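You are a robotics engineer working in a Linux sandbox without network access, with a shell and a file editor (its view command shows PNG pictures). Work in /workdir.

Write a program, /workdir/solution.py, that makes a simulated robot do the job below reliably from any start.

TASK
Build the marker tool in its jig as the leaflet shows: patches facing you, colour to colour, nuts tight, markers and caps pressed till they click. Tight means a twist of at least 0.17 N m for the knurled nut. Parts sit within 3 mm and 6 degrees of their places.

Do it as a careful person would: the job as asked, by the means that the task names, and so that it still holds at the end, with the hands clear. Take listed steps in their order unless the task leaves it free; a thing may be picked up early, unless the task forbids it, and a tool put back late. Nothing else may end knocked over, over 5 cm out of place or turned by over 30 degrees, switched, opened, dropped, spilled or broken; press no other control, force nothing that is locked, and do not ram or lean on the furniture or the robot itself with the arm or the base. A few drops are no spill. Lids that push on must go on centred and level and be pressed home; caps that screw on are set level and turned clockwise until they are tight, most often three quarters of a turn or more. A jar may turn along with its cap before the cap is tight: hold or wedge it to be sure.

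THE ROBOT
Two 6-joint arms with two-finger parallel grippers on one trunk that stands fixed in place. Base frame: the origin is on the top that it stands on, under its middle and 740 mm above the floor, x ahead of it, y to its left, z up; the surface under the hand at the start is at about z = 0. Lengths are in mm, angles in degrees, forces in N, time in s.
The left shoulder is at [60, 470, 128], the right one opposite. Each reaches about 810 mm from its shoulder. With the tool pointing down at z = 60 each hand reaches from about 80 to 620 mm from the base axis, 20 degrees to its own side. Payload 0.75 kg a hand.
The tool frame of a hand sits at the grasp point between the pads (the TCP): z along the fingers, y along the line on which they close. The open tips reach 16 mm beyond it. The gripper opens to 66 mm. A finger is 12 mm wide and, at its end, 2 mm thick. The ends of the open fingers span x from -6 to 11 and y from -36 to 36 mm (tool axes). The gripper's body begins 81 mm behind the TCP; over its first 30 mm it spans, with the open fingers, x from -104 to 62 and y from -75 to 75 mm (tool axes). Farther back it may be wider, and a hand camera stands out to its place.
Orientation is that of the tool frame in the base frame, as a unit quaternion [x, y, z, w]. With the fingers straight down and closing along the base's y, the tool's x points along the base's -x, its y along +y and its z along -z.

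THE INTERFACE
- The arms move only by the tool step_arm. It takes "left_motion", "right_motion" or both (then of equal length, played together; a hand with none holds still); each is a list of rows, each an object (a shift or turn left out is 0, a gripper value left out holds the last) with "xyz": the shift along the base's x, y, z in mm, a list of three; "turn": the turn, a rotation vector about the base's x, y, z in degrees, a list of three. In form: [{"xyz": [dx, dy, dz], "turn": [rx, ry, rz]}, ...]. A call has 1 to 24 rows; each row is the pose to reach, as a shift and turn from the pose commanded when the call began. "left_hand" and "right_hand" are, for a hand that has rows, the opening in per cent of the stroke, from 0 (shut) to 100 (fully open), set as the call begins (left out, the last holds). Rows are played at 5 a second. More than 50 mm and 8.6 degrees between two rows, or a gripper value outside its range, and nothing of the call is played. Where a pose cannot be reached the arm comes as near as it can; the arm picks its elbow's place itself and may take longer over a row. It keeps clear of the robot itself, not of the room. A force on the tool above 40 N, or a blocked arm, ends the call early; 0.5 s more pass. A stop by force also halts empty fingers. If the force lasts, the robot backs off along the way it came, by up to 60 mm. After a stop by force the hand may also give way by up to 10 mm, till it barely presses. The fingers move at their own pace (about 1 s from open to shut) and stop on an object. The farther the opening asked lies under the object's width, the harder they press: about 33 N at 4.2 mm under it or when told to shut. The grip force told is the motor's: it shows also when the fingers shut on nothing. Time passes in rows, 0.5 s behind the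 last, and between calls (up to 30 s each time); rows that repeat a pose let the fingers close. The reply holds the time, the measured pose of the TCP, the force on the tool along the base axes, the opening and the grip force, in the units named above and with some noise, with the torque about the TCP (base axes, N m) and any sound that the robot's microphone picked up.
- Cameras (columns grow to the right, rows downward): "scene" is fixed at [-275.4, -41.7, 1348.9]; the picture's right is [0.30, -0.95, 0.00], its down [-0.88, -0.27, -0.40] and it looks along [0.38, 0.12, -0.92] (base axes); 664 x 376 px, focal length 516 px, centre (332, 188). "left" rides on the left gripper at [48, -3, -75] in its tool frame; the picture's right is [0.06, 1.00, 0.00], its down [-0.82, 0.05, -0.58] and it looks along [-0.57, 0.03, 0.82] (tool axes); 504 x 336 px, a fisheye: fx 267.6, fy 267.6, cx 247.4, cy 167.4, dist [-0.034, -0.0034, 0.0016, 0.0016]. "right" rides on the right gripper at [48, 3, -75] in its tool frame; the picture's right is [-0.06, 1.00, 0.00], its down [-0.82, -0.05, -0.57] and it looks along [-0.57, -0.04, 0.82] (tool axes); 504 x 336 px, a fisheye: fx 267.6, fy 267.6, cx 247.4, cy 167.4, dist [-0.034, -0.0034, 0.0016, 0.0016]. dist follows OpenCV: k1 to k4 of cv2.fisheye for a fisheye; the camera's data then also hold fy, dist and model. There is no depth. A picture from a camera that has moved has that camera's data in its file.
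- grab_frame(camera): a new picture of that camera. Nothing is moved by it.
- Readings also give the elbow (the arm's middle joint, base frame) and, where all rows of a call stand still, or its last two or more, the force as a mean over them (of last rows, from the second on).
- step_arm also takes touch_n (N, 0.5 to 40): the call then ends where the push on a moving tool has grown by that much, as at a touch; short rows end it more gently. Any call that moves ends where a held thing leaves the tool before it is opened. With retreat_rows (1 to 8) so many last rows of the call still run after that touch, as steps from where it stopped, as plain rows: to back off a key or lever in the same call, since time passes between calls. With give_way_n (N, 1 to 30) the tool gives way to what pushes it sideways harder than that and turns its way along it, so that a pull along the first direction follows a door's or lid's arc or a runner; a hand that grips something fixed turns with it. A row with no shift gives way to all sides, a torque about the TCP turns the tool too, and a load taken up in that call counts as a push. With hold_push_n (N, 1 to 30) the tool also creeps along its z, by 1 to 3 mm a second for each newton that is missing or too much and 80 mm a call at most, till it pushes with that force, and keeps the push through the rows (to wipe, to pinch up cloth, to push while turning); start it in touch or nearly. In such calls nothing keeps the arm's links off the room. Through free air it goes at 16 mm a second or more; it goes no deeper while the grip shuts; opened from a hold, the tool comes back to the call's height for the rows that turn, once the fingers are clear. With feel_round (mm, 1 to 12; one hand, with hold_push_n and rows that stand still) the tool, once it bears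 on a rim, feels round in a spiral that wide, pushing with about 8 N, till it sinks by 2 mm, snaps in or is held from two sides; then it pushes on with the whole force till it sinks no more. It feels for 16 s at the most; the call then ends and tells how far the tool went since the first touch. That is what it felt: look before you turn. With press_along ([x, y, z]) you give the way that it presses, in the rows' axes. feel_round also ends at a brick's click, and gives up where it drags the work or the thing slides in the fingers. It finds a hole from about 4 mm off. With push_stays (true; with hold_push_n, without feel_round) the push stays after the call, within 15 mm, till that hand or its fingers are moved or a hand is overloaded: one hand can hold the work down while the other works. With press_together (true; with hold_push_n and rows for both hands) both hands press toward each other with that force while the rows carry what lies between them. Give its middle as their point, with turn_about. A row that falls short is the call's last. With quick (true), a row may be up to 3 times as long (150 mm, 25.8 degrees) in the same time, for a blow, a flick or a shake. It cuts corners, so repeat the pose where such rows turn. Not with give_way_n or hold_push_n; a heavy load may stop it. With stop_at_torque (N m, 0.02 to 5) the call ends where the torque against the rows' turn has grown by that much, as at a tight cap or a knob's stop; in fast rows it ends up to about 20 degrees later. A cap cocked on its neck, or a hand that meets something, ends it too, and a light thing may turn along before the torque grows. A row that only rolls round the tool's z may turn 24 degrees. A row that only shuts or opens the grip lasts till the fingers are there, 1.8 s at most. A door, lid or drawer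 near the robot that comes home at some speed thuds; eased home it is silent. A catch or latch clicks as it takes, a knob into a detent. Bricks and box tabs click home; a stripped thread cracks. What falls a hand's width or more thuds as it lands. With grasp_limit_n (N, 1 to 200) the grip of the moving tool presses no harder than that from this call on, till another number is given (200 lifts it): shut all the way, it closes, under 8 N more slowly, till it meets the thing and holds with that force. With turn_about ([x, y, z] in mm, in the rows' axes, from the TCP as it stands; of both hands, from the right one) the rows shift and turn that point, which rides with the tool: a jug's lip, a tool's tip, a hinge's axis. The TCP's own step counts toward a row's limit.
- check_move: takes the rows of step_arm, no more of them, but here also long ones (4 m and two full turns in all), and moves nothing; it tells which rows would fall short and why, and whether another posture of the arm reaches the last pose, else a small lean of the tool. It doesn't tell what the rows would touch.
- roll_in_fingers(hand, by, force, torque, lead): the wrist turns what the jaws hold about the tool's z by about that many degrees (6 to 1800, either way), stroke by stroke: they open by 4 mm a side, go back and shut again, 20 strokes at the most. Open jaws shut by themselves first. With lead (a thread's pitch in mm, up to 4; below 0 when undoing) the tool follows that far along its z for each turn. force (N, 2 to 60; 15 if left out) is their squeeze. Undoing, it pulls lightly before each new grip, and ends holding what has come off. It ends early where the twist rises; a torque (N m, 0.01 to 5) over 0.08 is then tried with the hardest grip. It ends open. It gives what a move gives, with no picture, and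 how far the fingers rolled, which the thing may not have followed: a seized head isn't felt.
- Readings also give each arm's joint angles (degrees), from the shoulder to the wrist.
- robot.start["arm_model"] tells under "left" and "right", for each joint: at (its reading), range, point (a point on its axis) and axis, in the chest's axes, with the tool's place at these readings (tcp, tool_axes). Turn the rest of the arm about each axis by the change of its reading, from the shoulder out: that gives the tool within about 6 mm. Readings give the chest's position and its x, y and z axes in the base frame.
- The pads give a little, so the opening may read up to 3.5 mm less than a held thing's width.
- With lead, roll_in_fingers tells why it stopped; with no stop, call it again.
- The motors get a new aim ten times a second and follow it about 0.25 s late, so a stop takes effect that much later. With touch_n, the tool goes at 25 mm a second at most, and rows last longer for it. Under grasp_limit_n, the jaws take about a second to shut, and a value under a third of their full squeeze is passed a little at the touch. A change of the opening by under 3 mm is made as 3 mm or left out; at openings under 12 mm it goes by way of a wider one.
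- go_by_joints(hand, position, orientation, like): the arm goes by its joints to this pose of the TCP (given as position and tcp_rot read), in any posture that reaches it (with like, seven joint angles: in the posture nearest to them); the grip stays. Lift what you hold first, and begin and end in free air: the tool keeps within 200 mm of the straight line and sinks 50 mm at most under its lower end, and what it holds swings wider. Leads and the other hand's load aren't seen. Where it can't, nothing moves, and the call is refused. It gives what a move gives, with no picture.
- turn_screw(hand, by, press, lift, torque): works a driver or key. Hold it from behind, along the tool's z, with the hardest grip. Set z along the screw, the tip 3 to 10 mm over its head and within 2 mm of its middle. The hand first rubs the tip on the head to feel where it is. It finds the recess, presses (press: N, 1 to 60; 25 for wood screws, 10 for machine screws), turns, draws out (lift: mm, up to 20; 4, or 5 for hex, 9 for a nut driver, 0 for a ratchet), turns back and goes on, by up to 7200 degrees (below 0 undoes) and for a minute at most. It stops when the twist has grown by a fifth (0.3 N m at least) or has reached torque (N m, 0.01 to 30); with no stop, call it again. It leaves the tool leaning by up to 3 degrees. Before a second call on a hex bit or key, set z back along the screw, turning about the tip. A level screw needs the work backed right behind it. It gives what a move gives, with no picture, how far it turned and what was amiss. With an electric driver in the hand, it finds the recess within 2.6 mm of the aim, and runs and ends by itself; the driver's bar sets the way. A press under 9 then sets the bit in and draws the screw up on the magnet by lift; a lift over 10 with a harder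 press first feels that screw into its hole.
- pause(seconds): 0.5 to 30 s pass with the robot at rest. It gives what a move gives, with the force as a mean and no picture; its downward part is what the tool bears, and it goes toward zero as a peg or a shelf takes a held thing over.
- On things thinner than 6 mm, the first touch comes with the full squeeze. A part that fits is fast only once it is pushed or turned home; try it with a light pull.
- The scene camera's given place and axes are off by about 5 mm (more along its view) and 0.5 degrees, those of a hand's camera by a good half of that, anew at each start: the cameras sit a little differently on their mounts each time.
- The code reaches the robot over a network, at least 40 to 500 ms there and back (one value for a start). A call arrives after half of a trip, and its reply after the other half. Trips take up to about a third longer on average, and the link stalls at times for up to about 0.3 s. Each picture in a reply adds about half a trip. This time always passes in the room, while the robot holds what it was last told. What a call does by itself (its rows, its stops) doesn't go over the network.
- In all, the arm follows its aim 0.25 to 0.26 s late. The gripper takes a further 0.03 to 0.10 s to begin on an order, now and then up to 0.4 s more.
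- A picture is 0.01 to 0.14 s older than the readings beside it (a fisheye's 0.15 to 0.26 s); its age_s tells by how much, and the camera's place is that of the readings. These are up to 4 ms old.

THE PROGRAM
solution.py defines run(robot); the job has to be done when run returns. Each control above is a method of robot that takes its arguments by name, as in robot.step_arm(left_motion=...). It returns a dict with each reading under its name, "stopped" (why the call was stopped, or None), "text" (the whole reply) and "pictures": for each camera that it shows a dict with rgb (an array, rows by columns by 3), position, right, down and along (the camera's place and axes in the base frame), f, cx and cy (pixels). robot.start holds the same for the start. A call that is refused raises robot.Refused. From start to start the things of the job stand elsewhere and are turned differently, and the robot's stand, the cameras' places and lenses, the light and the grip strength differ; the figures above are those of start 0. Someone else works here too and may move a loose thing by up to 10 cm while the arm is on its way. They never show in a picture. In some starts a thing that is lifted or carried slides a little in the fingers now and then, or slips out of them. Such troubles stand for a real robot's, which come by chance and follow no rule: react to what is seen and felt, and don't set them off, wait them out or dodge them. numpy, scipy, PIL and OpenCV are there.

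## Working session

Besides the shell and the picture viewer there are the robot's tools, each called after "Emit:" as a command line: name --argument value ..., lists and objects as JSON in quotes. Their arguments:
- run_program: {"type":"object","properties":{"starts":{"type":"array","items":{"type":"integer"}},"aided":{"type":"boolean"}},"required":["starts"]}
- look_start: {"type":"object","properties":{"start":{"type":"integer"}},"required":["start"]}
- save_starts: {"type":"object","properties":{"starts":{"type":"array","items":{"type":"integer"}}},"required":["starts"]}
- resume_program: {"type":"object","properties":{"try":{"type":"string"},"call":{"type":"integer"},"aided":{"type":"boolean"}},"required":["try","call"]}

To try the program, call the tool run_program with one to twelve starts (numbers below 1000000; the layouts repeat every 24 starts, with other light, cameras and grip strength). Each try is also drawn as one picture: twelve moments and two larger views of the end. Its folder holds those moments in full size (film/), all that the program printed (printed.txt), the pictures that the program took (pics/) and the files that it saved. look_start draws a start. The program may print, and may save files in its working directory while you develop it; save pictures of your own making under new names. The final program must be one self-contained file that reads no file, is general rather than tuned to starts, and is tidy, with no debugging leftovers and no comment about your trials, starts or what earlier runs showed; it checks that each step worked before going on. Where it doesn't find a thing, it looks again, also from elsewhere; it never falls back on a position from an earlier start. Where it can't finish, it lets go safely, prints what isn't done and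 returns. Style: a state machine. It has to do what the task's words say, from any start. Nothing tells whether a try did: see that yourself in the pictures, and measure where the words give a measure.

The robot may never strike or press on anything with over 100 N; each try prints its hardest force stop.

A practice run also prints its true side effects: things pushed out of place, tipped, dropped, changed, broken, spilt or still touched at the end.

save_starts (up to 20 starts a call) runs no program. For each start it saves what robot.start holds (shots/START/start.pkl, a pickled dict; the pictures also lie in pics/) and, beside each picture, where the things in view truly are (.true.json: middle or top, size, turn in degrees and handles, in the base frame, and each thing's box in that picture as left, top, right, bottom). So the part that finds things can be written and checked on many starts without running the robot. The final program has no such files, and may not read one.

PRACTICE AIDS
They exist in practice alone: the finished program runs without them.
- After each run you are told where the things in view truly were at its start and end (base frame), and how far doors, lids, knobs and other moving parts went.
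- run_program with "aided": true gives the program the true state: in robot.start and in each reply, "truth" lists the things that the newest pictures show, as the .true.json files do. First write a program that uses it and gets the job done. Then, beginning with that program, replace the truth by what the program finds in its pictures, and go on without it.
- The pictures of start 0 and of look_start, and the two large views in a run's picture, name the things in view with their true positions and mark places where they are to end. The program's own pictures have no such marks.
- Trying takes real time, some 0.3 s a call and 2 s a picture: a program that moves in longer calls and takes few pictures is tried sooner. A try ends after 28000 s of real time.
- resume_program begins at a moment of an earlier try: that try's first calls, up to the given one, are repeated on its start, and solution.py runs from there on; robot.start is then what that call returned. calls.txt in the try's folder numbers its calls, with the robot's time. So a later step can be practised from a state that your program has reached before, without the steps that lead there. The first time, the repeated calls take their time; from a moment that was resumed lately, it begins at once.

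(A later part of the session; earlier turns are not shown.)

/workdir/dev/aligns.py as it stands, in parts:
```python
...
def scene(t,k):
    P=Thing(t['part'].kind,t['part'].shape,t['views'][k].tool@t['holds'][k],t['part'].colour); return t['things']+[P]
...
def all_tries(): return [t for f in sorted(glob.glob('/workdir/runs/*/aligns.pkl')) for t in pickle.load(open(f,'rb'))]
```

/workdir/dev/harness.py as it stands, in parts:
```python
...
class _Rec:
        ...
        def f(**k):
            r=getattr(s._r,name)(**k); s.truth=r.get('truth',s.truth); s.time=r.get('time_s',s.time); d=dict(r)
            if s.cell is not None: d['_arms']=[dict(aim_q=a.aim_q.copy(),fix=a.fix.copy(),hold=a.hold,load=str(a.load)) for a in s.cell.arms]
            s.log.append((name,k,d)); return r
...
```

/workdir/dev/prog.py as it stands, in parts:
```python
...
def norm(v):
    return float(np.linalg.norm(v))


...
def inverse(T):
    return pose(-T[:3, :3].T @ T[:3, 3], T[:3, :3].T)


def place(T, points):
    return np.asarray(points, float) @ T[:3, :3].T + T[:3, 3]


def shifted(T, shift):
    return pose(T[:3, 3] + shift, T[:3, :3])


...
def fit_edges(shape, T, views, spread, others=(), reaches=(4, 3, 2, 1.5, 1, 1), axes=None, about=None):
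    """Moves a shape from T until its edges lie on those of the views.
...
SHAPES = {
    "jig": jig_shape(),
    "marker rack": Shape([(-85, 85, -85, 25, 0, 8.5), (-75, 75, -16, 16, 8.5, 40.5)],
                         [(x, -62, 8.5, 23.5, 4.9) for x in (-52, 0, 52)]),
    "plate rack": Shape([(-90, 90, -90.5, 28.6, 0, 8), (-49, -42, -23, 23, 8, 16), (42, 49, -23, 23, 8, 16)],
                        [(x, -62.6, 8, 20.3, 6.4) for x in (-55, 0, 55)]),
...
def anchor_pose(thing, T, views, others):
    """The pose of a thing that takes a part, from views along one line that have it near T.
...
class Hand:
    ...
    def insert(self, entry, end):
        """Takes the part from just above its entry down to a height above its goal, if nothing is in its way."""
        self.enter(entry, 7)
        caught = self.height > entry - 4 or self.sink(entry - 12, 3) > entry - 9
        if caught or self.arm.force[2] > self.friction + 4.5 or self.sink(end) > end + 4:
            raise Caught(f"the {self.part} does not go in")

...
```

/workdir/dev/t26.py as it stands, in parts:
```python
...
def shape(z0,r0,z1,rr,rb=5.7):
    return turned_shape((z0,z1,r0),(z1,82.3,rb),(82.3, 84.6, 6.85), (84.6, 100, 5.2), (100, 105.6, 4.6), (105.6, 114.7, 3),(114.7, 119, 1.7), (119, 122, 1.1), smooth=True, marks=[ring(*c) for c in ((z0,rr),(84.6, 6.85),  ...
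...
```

View /workdir/v/a.png

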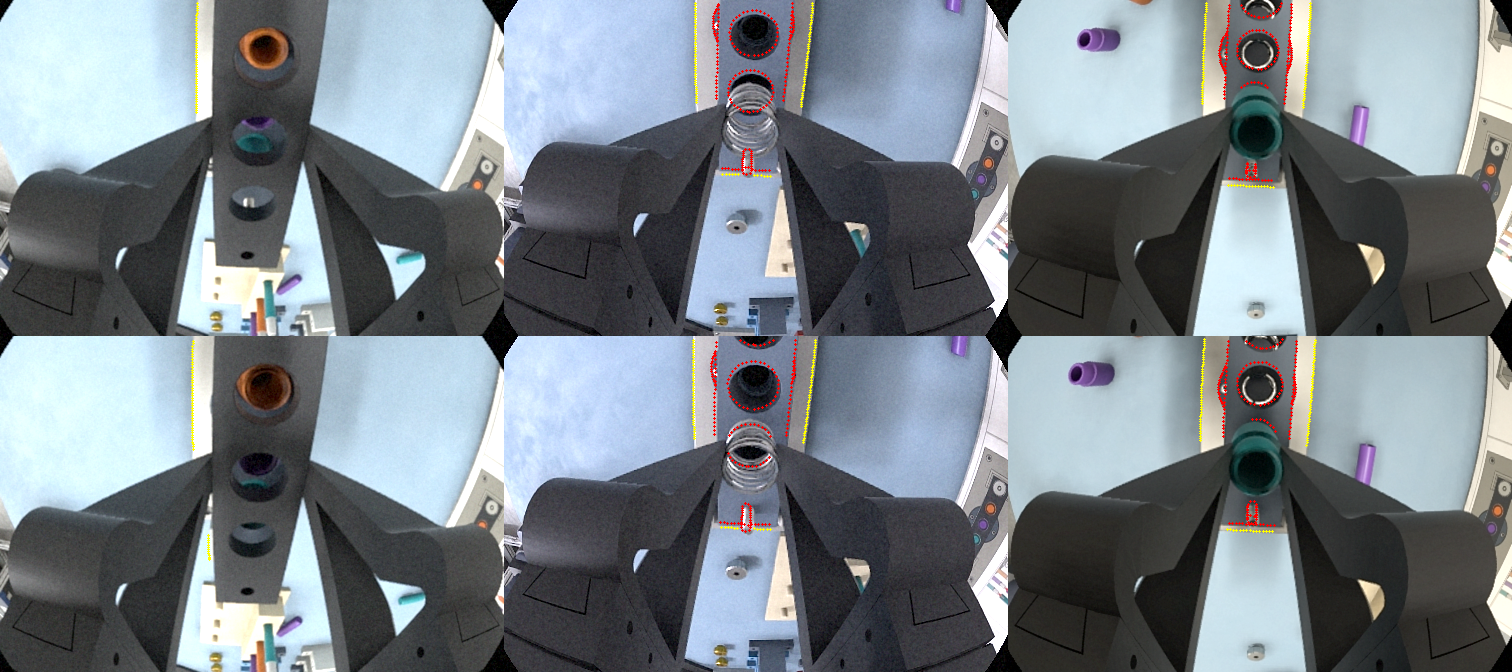

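```bash
cd /workdir; cat > /tmp/a1.py <<'E'
import sys; sys.path.insert(0,'/workdir/dev')
from aligns import *
A=all_tries()
def joined(a,b,lift):
    s=copy.copy(a); up=lambda x,cols:x+lift*np.isin(np.arange(x.shape[-1]),cols)
    B=b.boxes.copy(); B[:,2]+=lift
    s.boxes=np.vstack([a.boxes,B]); s.rounds=np.vstack([a.rounds,up(b.rounds,(2,3))]); s.edges=np.vstack([a.edges,up(b.edges,(2,))]); return s
BOTH=joined(SHAPES['jig'],SHAPES['housing'],10)
def drift(t,ks,spread=(1.5,1.5,1.0),pen=0.004):
    jig=t['jig']; views=[t['views'][k] for k in ks]; others=[x for x in scene(t,ks[-1]) if x.kind not in('jig','housing')]
    fits=[fit_edges(BOTH,shifted(jig.T,d*jig.T[:3,0]),views,(*spread,.1,.1,.2),others,(4,3,2,1.5,1,1)) for d in (0,-2.5,2.5,-5,5)]
    T,share=max(fits,key=lambda f:f[1]-pen*norm(f[0][:3,3]-jig.T[:3,3])**2)
    return T@inverse(jig.T),share
if __name__=='__main__':
  for t in A:
    if t['kind'] not in sys.argv[1:]: continue
    g=t['goal'][:3,3]; an=t['anchor']; out=[]
    D,s=drift(t,[0,1]); others=[x for x in scene(t,1) if x is not an]
    import io,contextlib
    with contextlib.redirect_stdout(io.StringIO()): T=anchor_pose(an,D@an.T,t['views'],others)
    sh=fit_edges(an.shape,T,t['views'],(.01,)*6,others,(1,))[1]
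    new=place(T@inverse(an.T),g)-g; only=place(D,g)-g
    act=t['aim'][:2]+t['sinks'][0][:2]
    print(t['run'][9:],t['name'][:10].ljust(10),'%4.0f'%g[1],'ok' if t['ok'] else '--','old',t['aim'].round(1),t['shares'][1],'drift',only.round(1),round(s,2),'new',new.round(1),round(sh,2),'| entered at',(act-new[:2]).round(1),'in' if t['ok'] else '',(t['aim'][:2]+t['sinks'][-1][:2]-new[:2]).round(1) if t['ok'] else '')
E
python3 /tmp/a1.py spring > /tmp/s.out & python3 /tmp/a1.py plunger > /tmp/p.out; wait; cat /tmp/s.out /tmp/p.out | sed 's/\[ */[/g; s/  */ /g'
```

```text
140 spring 196 ok old [0.6 -0.1 0.2] 0.66 drift [0. -0.2 0.3] 0.71 new [0.5 -0.3 0.2] 0.66 | entered at [-0.5 0. ] in [0.1 -0.1]
140 spring 166 ok old [0.8 0.3 0.4] 0.7 drift [0.1 0.1 0.4] 0.76 new [0.6 0.2 0.5] 0.7 | entered at [-0.3 1. ] in [0.7 1.4]
140 spring 136 -- old [0.8 0.7 0. ] 0.71 drift [0.2 0.4 0.1] 0.76 new [0.8 0.5 0. ] 0.72 | entered at [0.3 -1.7] 
140 spring 136 -- old [0.8 0.6 0. ] 0.7 drift [0.3 0.5 0.1] 0.76 new [1. 0.6 0.1] 0.71 | entered at [-0.2 -0.2] 
140 spring 136 ok old [0.7 1.6 0. ] 0.68 drift [0.3 0.5 0.1] 0.76 new [0.9 0.6 0.1] 0.72 | entered at [-1.2 1.3] in [-0.4 0.6]
143 spring 194 ok old [1.2 -0.1 0.7] 0.63 drift [1. -0.3 0.7] 0.67 new [1.1 -0.2 0.6] 0.63 | entered at [-0.4 1.5] in [0.3 -0.1]
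143 spring 164 ok old [1.2 0.4 0.8] 0.65 drift [0.9 0. 0.6] 0.71 new [1. 0.2 0.8] 0.65 | entered at [-0.1 0.5] in [0.9 0. ]
143 spring 134 ok old [1.3 0.3 0.7] 0.66 drift [1. -0.1 0.7] 0.74 new [1.1 0.1 0.8] 0.67 | entered at [0.1 0.2] in [0.4 0.4]
164 spring 197 ok old [0.5 -0.7 0.2] 0.63 drift [0.5 -0.6 0.3] 0.69 new [0.6 -1. 0. ] 0.64 | entered at [-1. 0.9] in [-0.6 0.1]
164 spring 167 ok old [0.4 -0.3 0.1] 0.67 drift [0.5 -0.3 0.5] 0.73 new [0.6 -0.6 0.1] 0.67 | entered at [0.1 0.6] in [0.5 0.4]
164 spring 137 ok old [0.8 -0.4 0.2] 0.71 drift [0.5 -0.2 0.8] 0.76 new [0.8 -0.5 0.2] 0.71 | entered at [-0.1 0.2] in [0.1 0.2]
167 spring 194 ok old [0.7 -1. -0. ] 0.66 drift [1. -0.2 0.2] 0.7 new [0.6 -1.1 -0.1] 0.67 | entered at [-0.5 -0.1] in [-0.3 -0.4]
167 spring 164 ok old [0.8 -1. 0.6] 0.68 drift [1.1 -0.3 0.5] 0.73 new [0.7 -1. 0.6] 0.68 | entered at [-1. -0.1] in [0.3 -0.1]
167 spring 134 ok old [0.7 -1.1 0.3] 0.67 drift [0.9 -0.4 0.5] 0.74 new [0.7 -1.1 0.2] 0.68 | entered at [-0.1 -0.2] in [0.1 0.8]
148 spring 196 -- old [1.6 -0.4 0.2] 0.64 drift [1.4 0. 0.1] 0.65 new [1.5 -0.5 0.1] 0.65 | entered at [1.1 -0.2] 
148 spring 196 -- old [1.7 -0.5 0.3] 0.65 drift [1.5 -0. 0.3] 0.65 new [1.6 -0.6 0.2] 0.66 | entered at [0.8 -0.5] 
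148 spring 196 -- old [1.6 0.4 0.2] 0.64 drift [1.4 -0.2 0.2] 0.66 new [1.5 -0.7 0.2] 0.65 | entered at [0.1 1. ] 
148 spring 196 -- old [1.8 -2. 0.3] 0.64 drift [1.4 -0.5 0.3] 0.63 new [1.6 -1.1 0.2] 0.66 | entered at [0.5 -1.6] 
148 spring 196 -- old [2.4 -0.4 0.2] 0.63 drift [1.5 -0.5 0.1] 0.62 new [1.6 -0.8 0.2] 0.63 | entered at [1. -0.3] 
148 spring 196 -- old [1.1 -1. 0.2] 0.63 drift [1.5 -0.1 0.3] 0.62 new [1.7 -0.8 0. ] 0.64 | entered at [-0.4 -0.9] 
148 spring 196 ok old [1.7 0.9 0.4] 0.62 drift [1.5 -0.5 0.3] 0.63 new [1.7 -1. 0.3] 0.64 | entered at [-1.4 2. ] in [-0.8 2.3]
148 spring 166 -- old [1.7 -0.4 0.7] 0.64 drift [1.7 0.2 0.6] 0.67 new [1.8 -0.4 0.7] 0.68 | entered at [-0.8 -0.7] 
148 spring 166 ok old [1.6 -0.5 0.7] 0.66 drift [1.6 0.2 0.7] 0.68 new [1.7 -0.5 0.6] 0.69 | entered at [-0.6 -0. ] in [0.1 -0.2]
148 spring 136 -- old [1.4 -0.1 0.8] 0.65 drift [1.6 0.5 0.8] 0.74 new [1.3 -0.2 0.7] 0.7 | entered at [0.4 -0.6] 
148 spring 136 -- old [1.6 -0.2 0.5] 0.63 drift [1.7 0.4 0.7] 0.73 new [1.5 -0.3 0.4] 0.67 | entered at [0.7 -0.4] 
148 spring 136 ok old [1.4 1.1 0.5] 0.6 drift [1.6 0.7 0.3] 0.71 new [1.6 -0. 0.2] 0.65 | entered at [-0.6 1.8] in [-0.6 1. ]
206 spring 246 ok old [0.4 -0.6 0.5] 0.65 drift [0.7 -1.2 0.6] 0.71 new [0.5 -0.5 0.5] 0.66 | entered at [-1.3 0.7] in [0.3 -0.3]
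206 spring 216 ok old [0.3 -0.4 1. ] 0.7 drift [0.4 -1.3 0.7] 0.76 new [0.3 -0.6 0.9] 0.71 | entered at [-0.3 0.3] in [-0.2 -1. ]
206 spring 186 ok old [0. -0.4 0.9] 0.71 drift [0.2 -1.2 0.7] 0.78 new [-0. -0.5 0.7] 0.72 | entered at [-0. 0.8] in [-0.4 -0.5]
208 spring 249 ok old [-0.3 -0.6 0.3] 0.64 drift [-0.5 -0.3 0.3] 0.69 new [-0.3 -0.7 0.3] 0.64 | entered at [-0.7 1.5] in [0.1 0.4]
208 spring 219 ok old [-0.1 -0.7 0.3] 0.69 drift [-0.4 -0.3 0.2] 0.73 new [-0.2 -0.8 0.3] 0.69 | entered at [-0.1 0.8] in [-0.2 0.6]
208 spring 189 -- old [-1.5 0.7 1.3] 0.54 drift [-1. 2.1 0.8] 0.57 new [-1. 1.6 1. ] 0.54 | entered at [-0.1 -0.7] 
208 spring 189 -- old [-1.6 0.6 1.4] 0.54 drift [-1. 2. 0.9] 0.58 new [-1.2 1.4 1.2] 0.54 | entered at [-0.3 -0.5] 
208 spring 189 ok old [-1.7 -0.2 1.5] 0.56 drift [-1. 2.2 1. ] 0.6 new [-1. 1.6 1.2] 0.56 | entered at [-0.8 -1.1] in [0.1 -2. ]
192 spring 194 ok old [0.6 -1.5 0.1] 0.69 drift [0.6 -1. 0.2] 0.74 new [0.6 -1.4 0.2] 0.69 | entered at [0.1 1.4] in [1. 1.2]
192 spring 164 ok old [0.6 -1.2 0.1] 0.7 drift [0.4 -0.8 -0. ] 0.75 new [0.5 -1.3 0.2] 0.71 | entered at [-0.6 0.6] in [1. -0.6]
192 spring 134 ok old [0.6 -1.4 -0.1] 0.63 drift [0.4 -1. -0.3] 0.76 new [0.5 -1.4 -0.1] 0.63 | entered at [-1.1 -0.5] in [-0.5 -2.2]
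196 spring 195 -- old [0.8 -0.9 0.3] 0.62 drift [0.9 -0.6 0.1] 0.69 new [0.7 -1.2 -0. ] 0.65 | entered at [0.4 1.8] 
196 spring 195 -- old [0.8 -0.9 0.4] 0.61 drift [0.9 -0.7 0.1] 0.7 new [0.7 -1.3 -0. ] 0.64 | entered at [0.2 1.6] 
196 spring 195 ok old [1.1 0.3 1. ] 0.58 drift [1.2 -1.2 0.1] 0.67 new [1. -1.8 -0.1] 0.64 | entered at [-1. 2.5] in [0.5 1.8]
196 spring 165 -- old [1.1 -1.5 0.5] 0.64 drift [1.3 -1. 0.4] 0.71 new [1.3 -1.7 0.2] 0.67 | entered at [0. -0.1] 
196 spring 165 -- old [1. -1.6 0.3] 0.64 drift [1.2 -1. 0.1] 0.7 new [1.2 -1.7 -0. ] 0.67 | entered at [0.1 1.8] 
196 spring 165 ok old [0.9 -0.4 0.3] 0.64 drift [1.2 -0.8 0.1] 0.7 new [1.2 -1.5 0.1] 0.66 | entered at [-1.4 1.1] in [-1.1 0.2]
196 spring 135 -- old [0.9 -1.2 0.7] 0.71 drift [1.2 -0.5 0.5] 0.77 new [0.8 -1.3 0.5] 0.73 | entered at [-0.2 -0.1] 
196 spring 135 ok old [1. -1.1 0.6] 0.73 drift [1.3 -0.5 0.5] 0.78 new [0.9 -1.2 0.3] 0.75 | entered at [-0.3 0.6] in [0.6 -0.7]
212 spring 198 ok old [0.3 -0.2 1.3] 0.64 drift [0.5 0.7 1.3] 0.62 new [0.2 -0.4 1.3] 0.65 | entered at [0.6 0.6] in [-0.8 0.4]
212 spring 168 -- old [1. 2.1 3.5] 0.44 drift [0.6 0.5 1.5] 0.66 new [0.3 -0.7 0.9] 0.69 | entered at [0.6 2.6] 
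212 spring 168 -- old [1. 3.5 1.9] 0.37 drift [0.9 0. 1.7] 0.64 new [0.7 -1.1 1.2] 0.66 | entered at [-0.1 4.6] 
212 spring 168 -- old [1. 1.4 2.2] 0.51 drift [0.9 0.3 1.5] 0.64 new [0.6 -0.8 0.9] 0.67 | entered at [0. 3.4] 
212 spring 168 -- old [0.6 -1.7 1.2] 0.69 drift [0.8 0.5 1.5] 0.67 new [0.5 -0.7 1. ] 0.7 | entered at [0.6 -1.7] 
212 spring 168 ok old [1.2 -0.4 1.2] 0.65 drift [0.8 0.2 1.5] 0.64 new [0.5 -0.9 0.9] 0.66 | entered at [0.6 0.7] in [1.4 0. ]
212 spring 138 -- old [0.7 -1. 0.9] 0.68 drift [0.5 0.4 2. ] 0.65 new [0.2 -0.9 0.8] 0.65 | entered at [-0.2 0.3] 
212 spring 138 -- old [0.2 5.8 2.8] 0.29 drift [0.6 -0.5 1.7] 0.64 new [0.4 -1.7 1.1] 0.65 | entered at [-1. 8.1] 
212 spring 138 -- old [0.4 4.5 2.1] 0.32 drift [0.8 -0.3 1.8] 0.65 new [0.5 -1.6 1. ] 0.66 | entered at [0.5 5.4] 
212 spring 138 -- old [0.5 2.5 3.1] 0.29 drift [0.8 -0.3 1.7] 0.64 new [0.6 -1.6 0.9] 0.66 | entered at [0. 4.] 
212 spring 138 -- old [1.1 4. 2.6] 0.29 drift [0.7 -0.2 1.9] 0.64 new [0.5 -1.4 1.2] 0.65 | entered at [1.3 4.9] 
212 spring 138 -- old [-0.3 2.9 2.9] 0.28 drift [0.8 -0.2 1.8] 0.65 new [0.6 -1.5 1.2] 0.66 | entered at [-0. 2.8] 
212 spring 138 -- old [0.4 5.6 2.6] 0.28 drift [0.8 -0.1 2. ] 0.65 new [0.6 -1.4 1.3] 0.66 | entered at [-0.3 7.3] 
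212 spring 138 -- old [0.5 1. 3.2] 0.3 drift [0.8 -0.2 1.6] 0.66 new [1.1 -1.6 0.8] 0.71 | entered at [-0.7 1.5] 
212 spring 138 -- old [-0.3 4. 3.2] 0.28 drift [0.8 -0.3 1.7] 0.65 new [0.6 -1.5 1.1] 0.66 | entered at [-0.8 6.4] 
212 spring 138 -- old [0.9 4.1 3. ] 0.27 drift [0.7 -0.4 1.5] 0.62 new [0.9 -1.7 0.5] 0.66 | entered at [-0.1 6.5] 
212 spring 138 ok old [0.4 -1.5 1.4] 0.63 drift [0.6 -0.3 1.7] 0.65 new [0.4 -1.6 0.8] 0.65 | entered at [-0.3 -0.3] in [1.2 -1.2]
215 spring 194 ok old [0.7 -1. -0. ] 0.63 drift [1. -0.9 0.1] 0.65 new [0.6 -1. 0. ] 0.64 | entered at [-0.8 -0. ] in [-0.6 1.4]
215 spring 164 ok old [0.9 -0.1 0.2] 0.66 drift [1.2 -0.1 0.3] 0.7 new [0.9 -0.1 0.3] 0.66 | entered at [-0.6 0.8] in [0.5 -0.6]
215 spring 134 ok old [0.8 -0.2 -0.1] 0.67 drift [1.1 -0.1 0.3] 0.72 new [0.8 -0.2 -0.1] 0.68 | entered at [0. 0.6] in [0.2 0.1]
140 teal plung 136 ok old [0.7 0.7 0.4] 0.73 drift [0.3 0.5 0.4] 0.81 new [0.7 0.6 0.5] 0.73 | entered at [-0.3 0.8] in [-0.5 -0.5]
140 purple plu 166 ok old [0.6 0.4 0.2] 0.74 drift [0.2 0.4 0.2] 0.8 new [0.8 0.5 0.3] 0.78 | entered at [-0.6 1.1] in [0.7 -1. ]
140 orange plu 196 -- old [1.4 -0.8 -0.4] 0.69 drift [0.9 -0.8 -0.3] 0.81 new [1.4 -0.9 -0.4] 0.7 | entered at [0.6 -0.2] 
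140 orange plu 196 -- old [1.6 -0.8 -0.2] 0.68 drift [1. -0.9 -0.2] 0.8 new [1.5 -1. -0.3] 0.69 | entered at [-0. 0.5] 
140 orange plu 196 ok old [1.3 0.4 -0.4] 0.69 drift [0.8 -0.7 -0.3] 0.82 new [1.4 -0.8 -0.4] 0.7 | entered at [-0.9 1.2] in [-0.5 0.7]
143 teal plung 134 ok old [1.2 0.6 0.8] 0.7 drift [1. 0.3 0.6] 0.79 new [0.9 0.6 0.9] 0.69 | entered at [0.5 0.2] in [0.9 0.3]
143 purple plu 164 ok old [1.2 0.5 0. ] 0.65 drift [1. 0.2 -0. ] 0.78 new [0.9 0.4 0. ] 0.66 | entered at [0.3 -0.3] in [0.4 0.3]
143 orange plu 194 -- old [1.1 0.3 0.4] 0.61 drift [1. 0.5 0.4] 0.69 new [1. 0.1 0.3] 0.61 | entered at [0.2 -0. ] 
143 orange plu 194 ok old [0.9 0.8 0.7] 0.6 drift [0.9 0.5 0.6] 0.68 new [0.8 0.9 1. ] 0.6 | entered at [0.1 0.3] in [0.2 0.3]
164 teal plung 137 ok old [0.4 -0.3 -0.2] 0.72 drift [0.4 -0.1 0.4] 0.8 new [0.4 -0.4 -0.2] 0.72 | entered at [0.2 0.1] in [-0.1 0.1]
164 purple plu 167 ok old [1. -0.3 0. ] 0.72 drift [0.5 -0.2 0.2] 0.73 new [1. -0.5 -0.1] 0.74 | entered at [-0. -0.3] in [-0.5 0.7]
164 orange plu 197 -- old [1.2 -0.8 -0.1] 0.72 drift [1. -0.6 0.1] 0.8 new [1.2 -1.1 -0.4] 0.73 | entered at [0.9 -0. ] 
164 orange plu 197 -- old [1.1 -1.5 -0.3] 0.69 drift [0.9 -1.2 -0.1] 0.77 new [1.1 -1.8 -0.6] 0.69 | entered at [-0.1 1.1] 
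164 orange plu 197 ok old [1.2 -0.3 -0.2] 0.68 drift [1. -1.1 0. ] 0.77 new [1.2 -1.6 -0.4] 0.69 | entered at [-1.1 1.6] in [-0.8 0.9]
167 teal plung 134 ok old [0.6 -1.2 0.3] 0.73 drift [0.8 -0.6 0.5] 0.81 new [0.5 -1.2 0.3] 0.73 | entered at [-0. 0.2] in [0.8 -0.8]
167 purple plu 164 ok old [0.6 -1.8 0.3] 0.67 drift [0.9 -1.1 0.5] 0.77 new [0.5 -2. 0.2] 0.66 | entered at [0. 0.4] in [0.1 -0.3]
167 orange plu 194 ok old [0.6 -1.3 0.5] 0.69 drift [0.9 -0.6 0.6] 0.76 new [0.5 -1.3 0.5] 0.69 | entered at [-0.1 0.6] in [-0.7 -0.3]
148 teal plung 136 ok old [1.5 -0.2 0.6] 0.67 drift [1.4 0.4 0.7] 0.77 new [1.1 -0.2 0.9] 0.71 | entered at [-0.2 0.3] in [0.6 -1.2]
148 purple plu 166 ok old [1. -0.9 0.9] 0.71 drift [1.1 -0.3 0.5] 0.76 new [1.1 -1. 0.9] 0.72 | entered at [-0.4 0.2] in [0. -0.4]
148 orange plu 196 ok old [0.8 -1. 0.3] 0.65 drift [0.9 -0.4 0.2] 0.72 new [0.7 -1. 0.3] 0.66 | entered at [-0.3 0.1] in [-0.2 0.3]
206 teal plung 186 ok old [0. -0.1 0.7] 0.66 drift [0. -0.9 0.6] 0.79 new [-0.1 -0.1 0.8] 0.67 | entered at [-0.6 0.7] in [-0.5 0.5]
206 purple plu 216 ok old [-0. 0.3 0.6] 0.74 drift [0.2 -0.4 0.5] 0.79 new [-0.1 0.3 0.6] 0.74 | entered at [-0.8 0.3] in [-0.4 -0.5]
206 orange plu 246 ok old [-0.5 0.1 0.2] 0.68 drift [-0.2 -0.5 0.3] 0.76 new [-0.5 0.1 0.2] 0.69 | entered at [-0.4 0. ] in [0.1 -0.3]
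208 teal plung 189 ok old [-0.1 -0.3 0.3] 0.7 drift [-0.3 0.1 0.4] 0.81 new [-0.1 -0.3 0.4] 0.71 | entered at [0.6 0.4] in [0.5 0.6]
208 purple plu 219 ok old [0.1 -0.5 0.2] 0.74 drift [-0.2 0.1 0.3] 0.79 new [0. -0.4 0.3] 0.74 | entered at [-0.2 0.5] in [0.5 0. ]
208 orange plu 249 ok old [0. -0.1 0.1] 0.68 drift [-0.2 0.3 0.2] 0.73 new [0. -0.1 0.2] 0.68 | entered at [-0.5 0.7] in [0.5 0.3]
192 teal plung 134 -- old [0.7 1.7 -0.5] 0.45 drift [0.4 -1.3 -0.6] 0.8 new [0.6 -1.7 -0.5] 0.73 | entered at [-0.6 3.5] 
192 teal plung 134 -- old [-0.1 -1.8 -0. ] 0.75 drift [0.3 -1.4 -0.4] 0.8 new [0.5 -1.8 -0.3] 0.75 | entered at [0.1 0.2] 
192 teal plung 134 -- old [0.1 -0.3 1.1] 0.75 drift [0.2 -0.9 0.8] 0.79 new [0. -1.2 1.2] 0.76 | entered at [-0. 0.6] 
192 teal plung 134 ok old [0.6 1. -0.5] 0.44 drift [0.4 -0.8 0.5] 0.8 new [0.7 -1.2 0.9] 0.75 | entered at [-0.2 1.2] in [-0.1 0.3]
192 purple plu 164 ok old [0.5 -1.2 -0.2] 0.74 drift [0.4 -0.8 -0.2] 0.78 new [0.4 -1.2 -0.2] 0.74 | entered at [-0.2 0.8] in [0.6 -0.8]
192 orange plu 194 ok old [0.6 -1.2 -0. ] 0.71 drift [0.7 -0.9 -0.3] 0.76 new [0.5 -1.3 -0.1] 0.71 | entered at [-0.2 0.6] in [0.6 0.7]
196 teal plung 135 ok old [1. -1.2 0.4] 0.71 drift [1. -0.6 0.7] 0.8 new [0.7 -1.4 0.2] 0.74 | entered at [0.2 1.1] in [-0.1 0.9]
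196 purple plu 165 ok old [0.8 -0.5 0.4] 0.69 drift [0.7 0.1 0.6] 0.75 new [0.6 -0.6 0.3] 0.71 | entered at [-0.4 0.6] in [-0.2 -0.8]
196 orange plu 195 ok old [0.4 -0.7 0.1] 0.63 drift [0.6 -0.3 0.1] 0.7 new [0.4 -0.9 -0.3] 0.65 | entered at [-0. 1.] in [-0. -0.4]
212 teal plung 138 -- old [0.5 5.7 1.2] 0.41 drift [0.7 -0.2 1.4] 0.68 new [0.5 -1.6 0.5] 0.72 | entered at [0.5 6.6] 
212 teal plung 138 -- old [0.6 5.5 1.4] 0.38 drift [0.7 -0.4 1.7] 0.66 new [0.8 -1.7 0.7] 0.71 | entered at [-0.2 7.6] 
212 teal plung 138 -- old [0.6 5.5 1.3] 0.37 drift [0.6 -0.4 1.8] 0.64 new [0.4 -1.7 0.9] 0.67 | entered at [-0.3 7.1] 
212 teal plung 138 -- old [0.8 3.7 1.4] 0.37 drift [0.8 -0.3 1.6] 0.68 new [0.7 -1.5 0.7] 0.72 | entered at [0.2 5. ] 
212 teal plung 138 -- old [1.3 5.2 1.5] 0.38 drift [0.9 -0.2 1.5] 0.67 new [0.7 -1.5 0.8] 0.72 | entered at [1.4 6.1] 
212 teal plung 138 -- old [-0.2 5.1 2.2] 0.33 drift [0.7 -0.3 1.6] 0.66 new [0.6 -1.5 0.7] 0.7 | entered at [-1.3 6.2] 
212 teal plung 138 -- old [0.4 6.1 1.8] 0.3 drift [0.8 -0.3 1.5] 0.67 new [0.7 -1.6 0.7] 0.7 | entered at [-0.3 7.7] 
212 teal plung 138 -- old [0.5 2.8 1.5] 0.35 drift [0.6 -0.3 1.4] 0.66 new [0.4 -1.6 0.5] 0.69 | entered at [0.4 4.4] 
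212 teal plung 138 -- old [-0.2 4.7 1.4] 0.37 drift [0.8 -0.5 1.3] 0.68 new [0.7 -1.8 0.5] 0.73 | entered at [-0.7 7.3] 
212 teal plung 138 -- old [1.2 4.7 1.9] 0.35 drift [0.7 -0.3 1.6] 0.68 new [0.5 -1.6 0.9] 0.71 | entered at [0. 5.7] 
212 teal plung 138 -- old [0.4 4.4 2. ] 0.31 drift [0.6 -0.3 1.9] 0.65 new [0.4 -1.6 0.8] 0.68 | entered at [-0.8 5.5] 
212 teal plung 138 -- old [0.5 3.3 1.3] 0.34 drift [0.6 -0.3 1.8] 0.65 new [0.6 -1.6 0.7] 0.68 | entered at [0.6 5. ] 
212 teal plung 138 -- old [0.5 5.8 1.2] 0.38 drift [0.6 -0.2 1.9] 0.66 new [0.5 -1.6 1. ] 0.69 | entered at [0.1 7.5] 
212 teal plung 138 ok old [0.4 -1.6 1.1] 0.51 drift [0.6 -0.1 1.6] 0.63 new [0.7 -1.5 0.6] 0.64 | entered at [0.3 0.3] in [1.1 -1. ]
212 purple plu 168 -- old [0.5 1.9 3.9] 0.38 drift [1.3 -0.7 0.3] 0.63 new [1.3 -1.9 0.2] 0.69 | entered at [-1.2 4.1] 
212 purple plu 168 -- old [1.2 1.8 2.8] 0.41 drift [1.3 -0.8 0.4] 0.65 new [1.4 -1.8 0.5] 0.69 | entered at [0. 4.] 
212 purple plu 168 -- old [1.3 3.6 2.1] 0.41 drift [1.5 -0.7 0.7] 0.64 new [1.2 -1.8 0.7] 0.69 | entered at [0.9 5.3] 
212 purple plu 168 -- old [1.2 0.2 2.7] 0.48 drift [1.3 -0.7 0.5] 0.66 new [1.4 -1.7 0.6] 0.71 | entered at [0.6 2.2] 
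212 purple plu 168 -- old [2.3 2.2 3. ] 0.45 drift [1.2 -0.6 0.4] 0.66 new [1. -1.7 0.4] 0.7 | entered at [1.4 3.9] 
212 purple plu 168 -- old [0.4 3.9 2. ] 0.36 drift [1.3 -0.6 0.5] 0.65 new [1.4 -1.7 0.5] 0.7 | entered at [-1.7 5.6] 
212 purple plu 168 -- old [1.1 4.4 2.8] 0.39 drift [1.2 -0.6 0.7] 0.62 new [1.4 -1.7 0.7] 0.67 | entered at [-0.4 5.9] 
212 purple plu 168 ok old [1.3 0.2 2.4] 0.4 drift [1.2 -0.7 0.7] 0.63 new [1.4 -1.8 0.6] 0.7 | entered at [-0.9 1.7] in [-0.8 1.6]
212 orange plu 198 ok old [0.7 -0.3 1.4] 0.64 drift [0.8 1.2 2.7] 0.67 new [0.7 -0.4 1.2] 0.64 | entered at [-0.4 0.4] in [-0.5 0.2]
215 teal plung 134 ok old [0.6 -0.2 0.2] 0.68 drift [1. -0.2 0.4] 0.77 new [0.5 -0.2 0.2] 0.68 | entered at [0. 0.1] in [-0.2 0.1]
215 purple plu 164 ok old [0.7 -0.4 0.1] 0.62 drift [1.2 -0.3 0.1] 0.73 new [0.7 -0.5 -0.1] 0.63 | entered at [-0.8 0.6] in [0.1 0.1]
215 orange plu 194 ok old [0.5 0.7 0.4] 0.65 drift [0.9 -0.2 0.2] 0.72 new [0.5 -0.6 -0.2] 0.67 | entered at [0.1 1.6] in [0.6 1.1]
```

```bash
cd /workdir; python3 /tmp/a1.py nut marker > /tmp/s.out & python3 /tmp/a1.py cap > /tmp/p.out; wait; cat /tmp/s.out /tmp/p.out | sed 's/\[ */[/g; s/  */ /g' | grep -vE "^14[03] nut"
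```

```text
164 nut 233 ok old [0.5 -0.4 0.9] 0.81 drift [0.5 -0.4 0.8] 0.78 new [0.6 -0.5 0.9] 0.81 | entered at [-0.1 -0. ] in [-0.1 -0. ]
164 nut 101 ok old [0.5 -0.4 1.3] 0.92 drift [0.4 -0.4 1.3] 0.92 new [0.5 -0.4 1.3] 0.93 | entered at [0. -0.] in [0. -0.]
167 nut 230 ok old [0.9 -1.1 1.1] 0.81 drift [0.8 -1.1 1. ] 0.79 new [0.9 -1.1 1.1] 0.81 | entered at [-0.1 0.4] in [-0.1 0.4]
167 nut 98 ok old [0.7 -0.9 0.8] 0.93 drift [0.7 -0.8 0.8] 0.93 new [0.7 -0.8 0.8] 0.93 | entered at [-1. -0.5] in [-1. -0.5]
148 nut 232 ok old [1.6 -0.2 0.6] 0.76 drift [1.4 -0.2 0.5] 0.74 new [1.7 -0.2 0.6] 0.77 | entered at [0.1 0.3] in [0.1 0.3]
148 nut 100 ok old [2. 0.1 0.2] 0.85 drift [1.7 0.2 0.1] 0.83 new [2. 0.1 0.3] 0.86 | entered at [-0.3 -0.8] in [-0.3 -0.8]
148 teal marke 136 ok old [0.6 0.1 0.3] 0.67 drift [0.9 0.5 1.1] 0.79 new [0.4 0.2 0.7] 0.66 | entered at [-1.1 -0.1] in [1.1 -1.8]
148 purple mar 166 ok old [1.9 -1.3 0.1] 0.55 drift [1. -1.2 0.5] 0.66 new [1.9 -1.4 0.1] 0.56 | entered at [0.4 0.6] in [-0.3 -1. ]
148 orange mar 196 ok old [1. -1. -0.4] 0.69 drift [0.9 -1.9 -0.8] 0.71 new [0.7 -1.4 -1. ] 0.69 | entered at [-0.5 1.4] in [0.1 -0.7]
206 nut 282 ok old [0.2 -1. 0.5] 0.84 drift [0.1 -1.1 0.5] 0.81 new [0.2 -1. 0.5] 0.84 | entered at [-0.7 0.3] in [-0.7 0.3]
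206 nut 150 ok old [0.2 -0.8 0.6] 0.91 drift [0.1 -0.8 0.7] 0.91 new [0.3 -0.8 0.7] 0.91 | entered at [-0.5 0.2] in [-0.5 0.2]
206 teal marke 186 ok old [-0.1 -0.6 -0.2] 0.65 drift [0.5 -1.3 0.6] 0.79 new [-0.1 -0.6 -0.1] 0.65 | entered at [0.6 0.3] in [2.4 -2. ]
206 purple mar 216 ok old [-1.1 -0.9 0.4] 0.56 drift [-0.8 -2.8 0.9] 0.84 new [-1.1 -0.9 0.4] 0.56 | entered at [-0.8 0.7] in [0.5 -1. ]
206 orange mar 246 ok old [0.1 -0.8 0.2] 0.66 drift [0.6 -1.5 1.4] 0.79 new [-0. -0.5 0.6] 0.66 | entered at [0.7 -0.3] in [2.2 -1.4]
208 nut 285 ok old [-0.2 -0.7 0.7] 0.83 drift [-0.3 -0.8 0.7] 0.81 new [-0.3 -0.8 0.8] 0.83 | entered at [0.5 0.4] in [0.5 0.4]
208 nut 153 ok old [-0. -0.2 0.5] 0.91 drift [-0.1 -0.3 0.5] 0.91 new [-0.1 -0.3 0.6] 0.91 | entered at [-0.1 -0.4] in [-0.1 -0.4]
208 teal marke 189 ok old [-0. -0.1 -0.1] 0.71 drift [-0.1 -0.2 0.1] 0.79 new [0. -0.2 -0.2] 0.71 | entered at [-0.8 0.4] in [1.1 -1.7]
208 purple mar 219 ok old [-0.7 -0.3 0.1] 0.65 drift [-0.2 -0.2 0.4] 0.79 new [-0.7 -0.3 0.2] 0.65 | entered at [0.3 -0.2] in [1.4 -1.7]
208 orange mar 249 ok old [-0.2 -0.6 0.2] 0.72 drift [-0.1 -0.9 0.4] 0.88 new [-0.2 -0.7 0.2] 0.72 | entered at [-0.2 0.4] in [0.9 -1.2]
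192 nut 230 ok old [1. -1.4 0.9] 0.84 drift [1. -1.4 0.8] 0.81 new [1. -1.5 0.9] 0.84 | entered at [-0.2 0.1] in [-0.2 0.1]
192 nut 98 ok old [1. -1.2 -0.4] 0.91 drift [0.9 -1.2 -0.4] 0.91 new [1. -1.2 -0.4] 0.91 | entered at [-0. 0.2] in [-0. 0.2]
196 nut 231 ok old [1.5 -0.6 0.9] 0.79 drift [1.3 -0.6 0.7] 0.76 new [1.6 -0.6 0.9] 0.8 | entered at [0.7 0. ] in [0.7 0. ]
196 nut 99 ok old [1.6 -0.3 1.4] 0.81 drift [1.3 -0.3 1.4] 0.79 new [1.7 -0.4 1.4] 0.82 | entered at [1.3 -0.6] in [1.3 -0.6]
196 teal marke 135 ok old [0.4 -0.5 0.7] 0.67 drift [0.8 0.5 1.5] 0.8 new [0.2 -0.4 1.2] 0.65 | entered at [0.1 -0.2] in [1.3 -1.1]
196 purple mar 165 ok old [1.1 -1.8 0.2] 0.54 drift [0.3 0.2 2. ] 0.66 new [1.6 -0.3 1.5] 0.49 | entered at [-0.3 -2.3] in [-1.6 -2.9]
196 orange mar 195 ok old [0.7 -1.7 -0.1] 0.73 drift [0.1 -1. 0.2] 0.75 new [0.6 -1.8 -0. ] 0.73 | entered at [-0.7 0.1] in [0.2 -1.6]
212 nut 234 ok old [1. -0.4 2.2] 0.66 drift [0.9 -0.3 2.3] 0.65 new [1. -0.4 2.6] 0.66 | entered at [0.3 -0.6] in [0.3 -0.6]
215 nut 230 ok old [0.5 -0.7 1.3] 0.76 drift [0.6 -0.7 1.2] 0.74 new [0.6 -0.7 1.3] 0.76 | entered at [-0.3 -0.2] in [-0.3 -0.2]
215 nut 98 ok old [0.6 -0.8 0.4] 0.91 drift [0.6 -0.8 0.4] 0.91 new [0.6 -0.8 0.4] 0.91 | entered at [-0.3 0.8] in [-0.3 0.8]
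215 teal marke 134 ok old [0.2 -0.5 -0.3] 0.69 drift [0.7 0.1 0.1] 0.75 new [0.2 -0.4 -0.2] 0.7 | entered at [-1.1 0.2] in [0.2 -0.7]
215 purple mar 164 ok old [0.7 -0.6 0.4] 0.43 drift [0.7 -0.7 0.8] 0.63 new [0.8 -0.5 0.6] 0.43 | entered at [-1.2 0.1] in [-1.7 -0.5]
215 orange mar 194 ok old [0.2 -0.7 0.6] 0.72 drift [0.7 0.7 1. ] 0.79 new [0.2 -0.5 0.9] 0.72 | entered at [-1.2 -0. ] in [-0.5 -0.7]
148 teal cap 136 -- old [0.9 -3.4 -0. ] 0.28 drift [0. 0. -0.] 0.0 new [0.9 -3.4 -0. ] 0.2 | entered at [3.2 -2.6] 
148 teal cap 136 -- old [0.6 -2.1 -0. ] 0.48 drift [0. 0. -0.] 0.0 new [0.7 -2.1 -0. ] 0.31 | entered at [0.8 -0.6] 
148 teal cap 136 -- old [1.6 -2.2 -0. ] 0.35 drift [0. 0. -0.] 0.0 new [0.6 -2.5 -0. ] 0.07 | entered at [1. -0.5] 
206 teal cap 186 -- old [-0.1 0.2 -0. ] 0.47 drift [0.6 1.4 0.8] 0.41 new [0.9 1.4 0.8] 0.46 | entered at [2.2 -1. ] 
206 teal cap 186 ok old [-0.2 0.4 -0. ] 0.48 drift [0.6 -2.4 0.1] 0.35 new [-1. -0.5 0.1] 0.38 | entered at [0.8 -0.2] in [1. 2.5]
206 purple cap 216 -- old [-0.8 -1.1 -0. ] 0.41 drift [-0.2 -1.3 -0.2] 0.73 new [-0.4 -1.3 -0.2] 0.35 | entered at [0.7 -2.2] 
206 purple cap 216 -- old [0.6 -1.3 -0.1] 0.43 drift [-0.2 -1.4 -0. ] 0.7 new [0.5 -1.5 -0. ] 0.37 | entered at [1.2 -2.6] 
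206 purple cap 216 -- old [0.8 -0.4 -0. ] 0.39 drift [-0.3 -1.1 -0.4] 0.71 new [-0.9 -0.7 -0.4] 0.38 | entered at [2.1 -2.5] 
206 purple cap 216 -- old [-0.3 -2.1 -0.1] 0.5 drift [-0.4 -1.3 -0.2] 0.71 new [0. -1.2 -0.2] 0.43 | entered at [1.4 -4.1] 
206 purple cap 216 -- old [-0.5 -0.8 -0.1] 0.4 drift [-0.3 -1.1 -0.3] 0.72 new [-1.4 -0.6 -0.3] 0.38 | entered at [1.8 -2.6] 
206 purple cap 216 -- old [-0.6 -1.3 -0.1] 0.47 drift [-0.2 -1.2 -0.2] 0.74 new [0.1 -1.2 -0.2] 0.42 | entered at [0.6 -3.1] 
206 purple cap 216 ok old [-1. 1.2 -0.1] 0.42 drift [-0.1 -1.2 0.1] 0.75 new [-1.6 -0.7 0.1] 0.39 | entered at [1.6 1.5] in [0.3 2.1]
206 orange cap 246 -- old [-1.1 -0.6 0. ] 0.43 drift [-0.3 -1.2 0. ] 0.78 new [-1.1 -0.6 0. ] 0.43 | entered at [0.3 -4.5] 
206 orange cap 246 -- old [-0.7 -1. 0. ] 0.44 drift [-0.3 -1.1 -0.1] 0.78 new [-0.4 -1. -0.1] 0.37 | entered at [0.1 -4.2] 
206 orange cap 246 -- old [-0. -0. 0.] 0.43 drift [-0.2 -1.1 0.1] 0.77 new [-0.5 -0.9 0.1] 0.49 | entered at [0.8 -4.1] 
206 orange cap 246 -- old [-0.3 -2.3 0.1] 0.42 drift [-0.2 -1.2 0.1] 0.8 new [0.4 -1.5 0.1] 0.43 | entered at [-1.2 -5.1] 
206 orange cap 246 -- old [1.9 0.9 0.1] 0.65 drift [-0.1 0.3 -0.4] 0.52 new [1.2 0.8 -0.4] 0.37 | entered at [2.3 -1.9] 
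206 orange cap 246 ok old [1.1 -0.7 0.2] 0.68 drift [-0.5 0.2 -0.3] 0.51 new [0.9 1. -0.3] 0.38 | entered at [1.7 -1.1] in [0.6 -2. ]
208 teal cap 189 -- old [1.6 0.1 0.1] 0.44 drift [0.8 0.8 0.3] 0.82 new [1.5 0.4 0.3] 0.44 | entered at [2.7 -1.7] 
208 teal cap 189 -- old [1.3 0.1 0.2] 0.44 drift [0.5 0.7 0.4] 0.83 new [1.3 0.2 0.4] 0.43 | entered at [2.6 -0.6] 
208 teal cap 189 -- old [-0.6 0.5 0.2] 0.42 drift [0.5 0.7 0.4] 0.83 new [1.4 0. 0.4] 0.43 | entered at [0.7 0.4] 
208 teal cap 189 -- old [1.3 1.5 0.1] 0.49 drift [0.7 0.8 0.3] 0.81 new [0.5 0.9 0.3] 0.51 | entered at [3.5 0.2] 
208 teal cap 189 -- old [0.1 0.8 0.1] 0.46 drift [0.6 1.1 0.6] 0.83 new [0.9 0.7 0.6] 0.46 | entered at [1.9 0.2] 
208 teal cap 189 -- old [1.6 0.3 0.1] 0.49 drift [0.7 0.8 0.5] 0.83 new [0.8 0.6 0.5] 0.51 | entered at [3.8 -0.7] 
208 teal cap 189 ok old [-0.3 -0.9 0.1] 0.44 drift [0.6 0.7 0.5] 0.83 new [1. 0.4 0.5] 0.44 | entered at [-1. -2.1] in [-0.7 -1.1]
208 purple cap 219 ok old [1.2 -0.3 -0. ] 0.63 drift [0. -6.5 0.9] 0.25 new [-0.1 -6.4 0.9] 0.37 | entered at [2.4 6. ] in [1. 5.3]
208 orange cap 249 -- old [-0.2 -1.5 0.2] 0.48 drift [-1.2 -0.9 0.3] 0.77 new [-0.3 -1.5 0.3] 0.49 | entered at [0.6 -3.1] 
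208 orange cap 249 ok old [0.8 -2.7 0.2] 0.54 drift [-1.2 -0.8 0.3] 0.78 new [0.8 -2.6 0.3] 0.35 | entered at [1.2 -0.8] in [0.2 -1.5]
196 teal cap 135 ok old [0.8 -2.5 -0. ] 0.52 drift [-0. -0. 0.] 0.0 new [0.8 -2.4 -0. ] 0.44 | entered at [0.1 -1. ] in [-0.2 -0.4]
196 purple cap 165 ok old [0.5 -2. -0. ] 0.61 drift [-0. -0. 0.] 0.0 new [0.5 -2. -0. ] 0.44 | entered at [0.5 -0.3] in [-0.5 0.4]
196 orange cap 195 ok old [1.6 -1.6 0.6] 0.6 drift [0.9 2.9 -0.5] 0.54 new [3.1 1.6 -0.5] 0.34 | entered at [-0.8 -4.1] in [-1.4 -3.5]
215 teal cap 134 -- old [-0. -0.9 -0. ] 0.51 drift [-0. 0. 0.] 0.0 new [-0. -0.9 -0. ] 0.37 | entered at [2.3 -1.1] 
215 teal cap 134 ok old [-0. -0.9 -0. ] 0.5 drift [-0. 0. 0.] 0.0 new [-0. -0.8 -0. ] 0.38 | entered at [-0.4 -0.8] in [0.2 -0. ]
215 purple cap 164 ok old [0.9 -0.3 -0. ] 0.58 drift [-0. 0. 0.] 0.0 new [1. -0.3 -0. ] 0.44 | entered at [1.8 -1.1] in [0.7 -1. ]
215 orange cap 194 -- old [1.3 0. -0.1] 0.5 drift [1.5 0.2 -0.2] 0.47 new [1.5 0.1 -0.2] 0.29 | entered at [0.3 -3.6] 
215 orange cap 194 -- old [2.5 -0.4 -0.2] 0.61 drift [1.6 0.8 -0.7] 0.48 new [2.8 0.1 -0.7] 0.35 | entered at [-0.5 -4.6] 
215 orange cap 194 -- old [1.7 1. -0.2] 0.48 drift [1.6 0.2 -0.2] 0.46 new [1.3 0.2 -0.2] 0.37 | entered at [0.8 -2.9] 
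215 orange cap 194 ok old [0.3 -0.5 -0.2] 0.48 drift [1.3 0.4 -0.4] 0.46 new [0.9 0.5 -0.4] 0.33 | entered at [1. -1.7] in [-1.2 -1.5]
```

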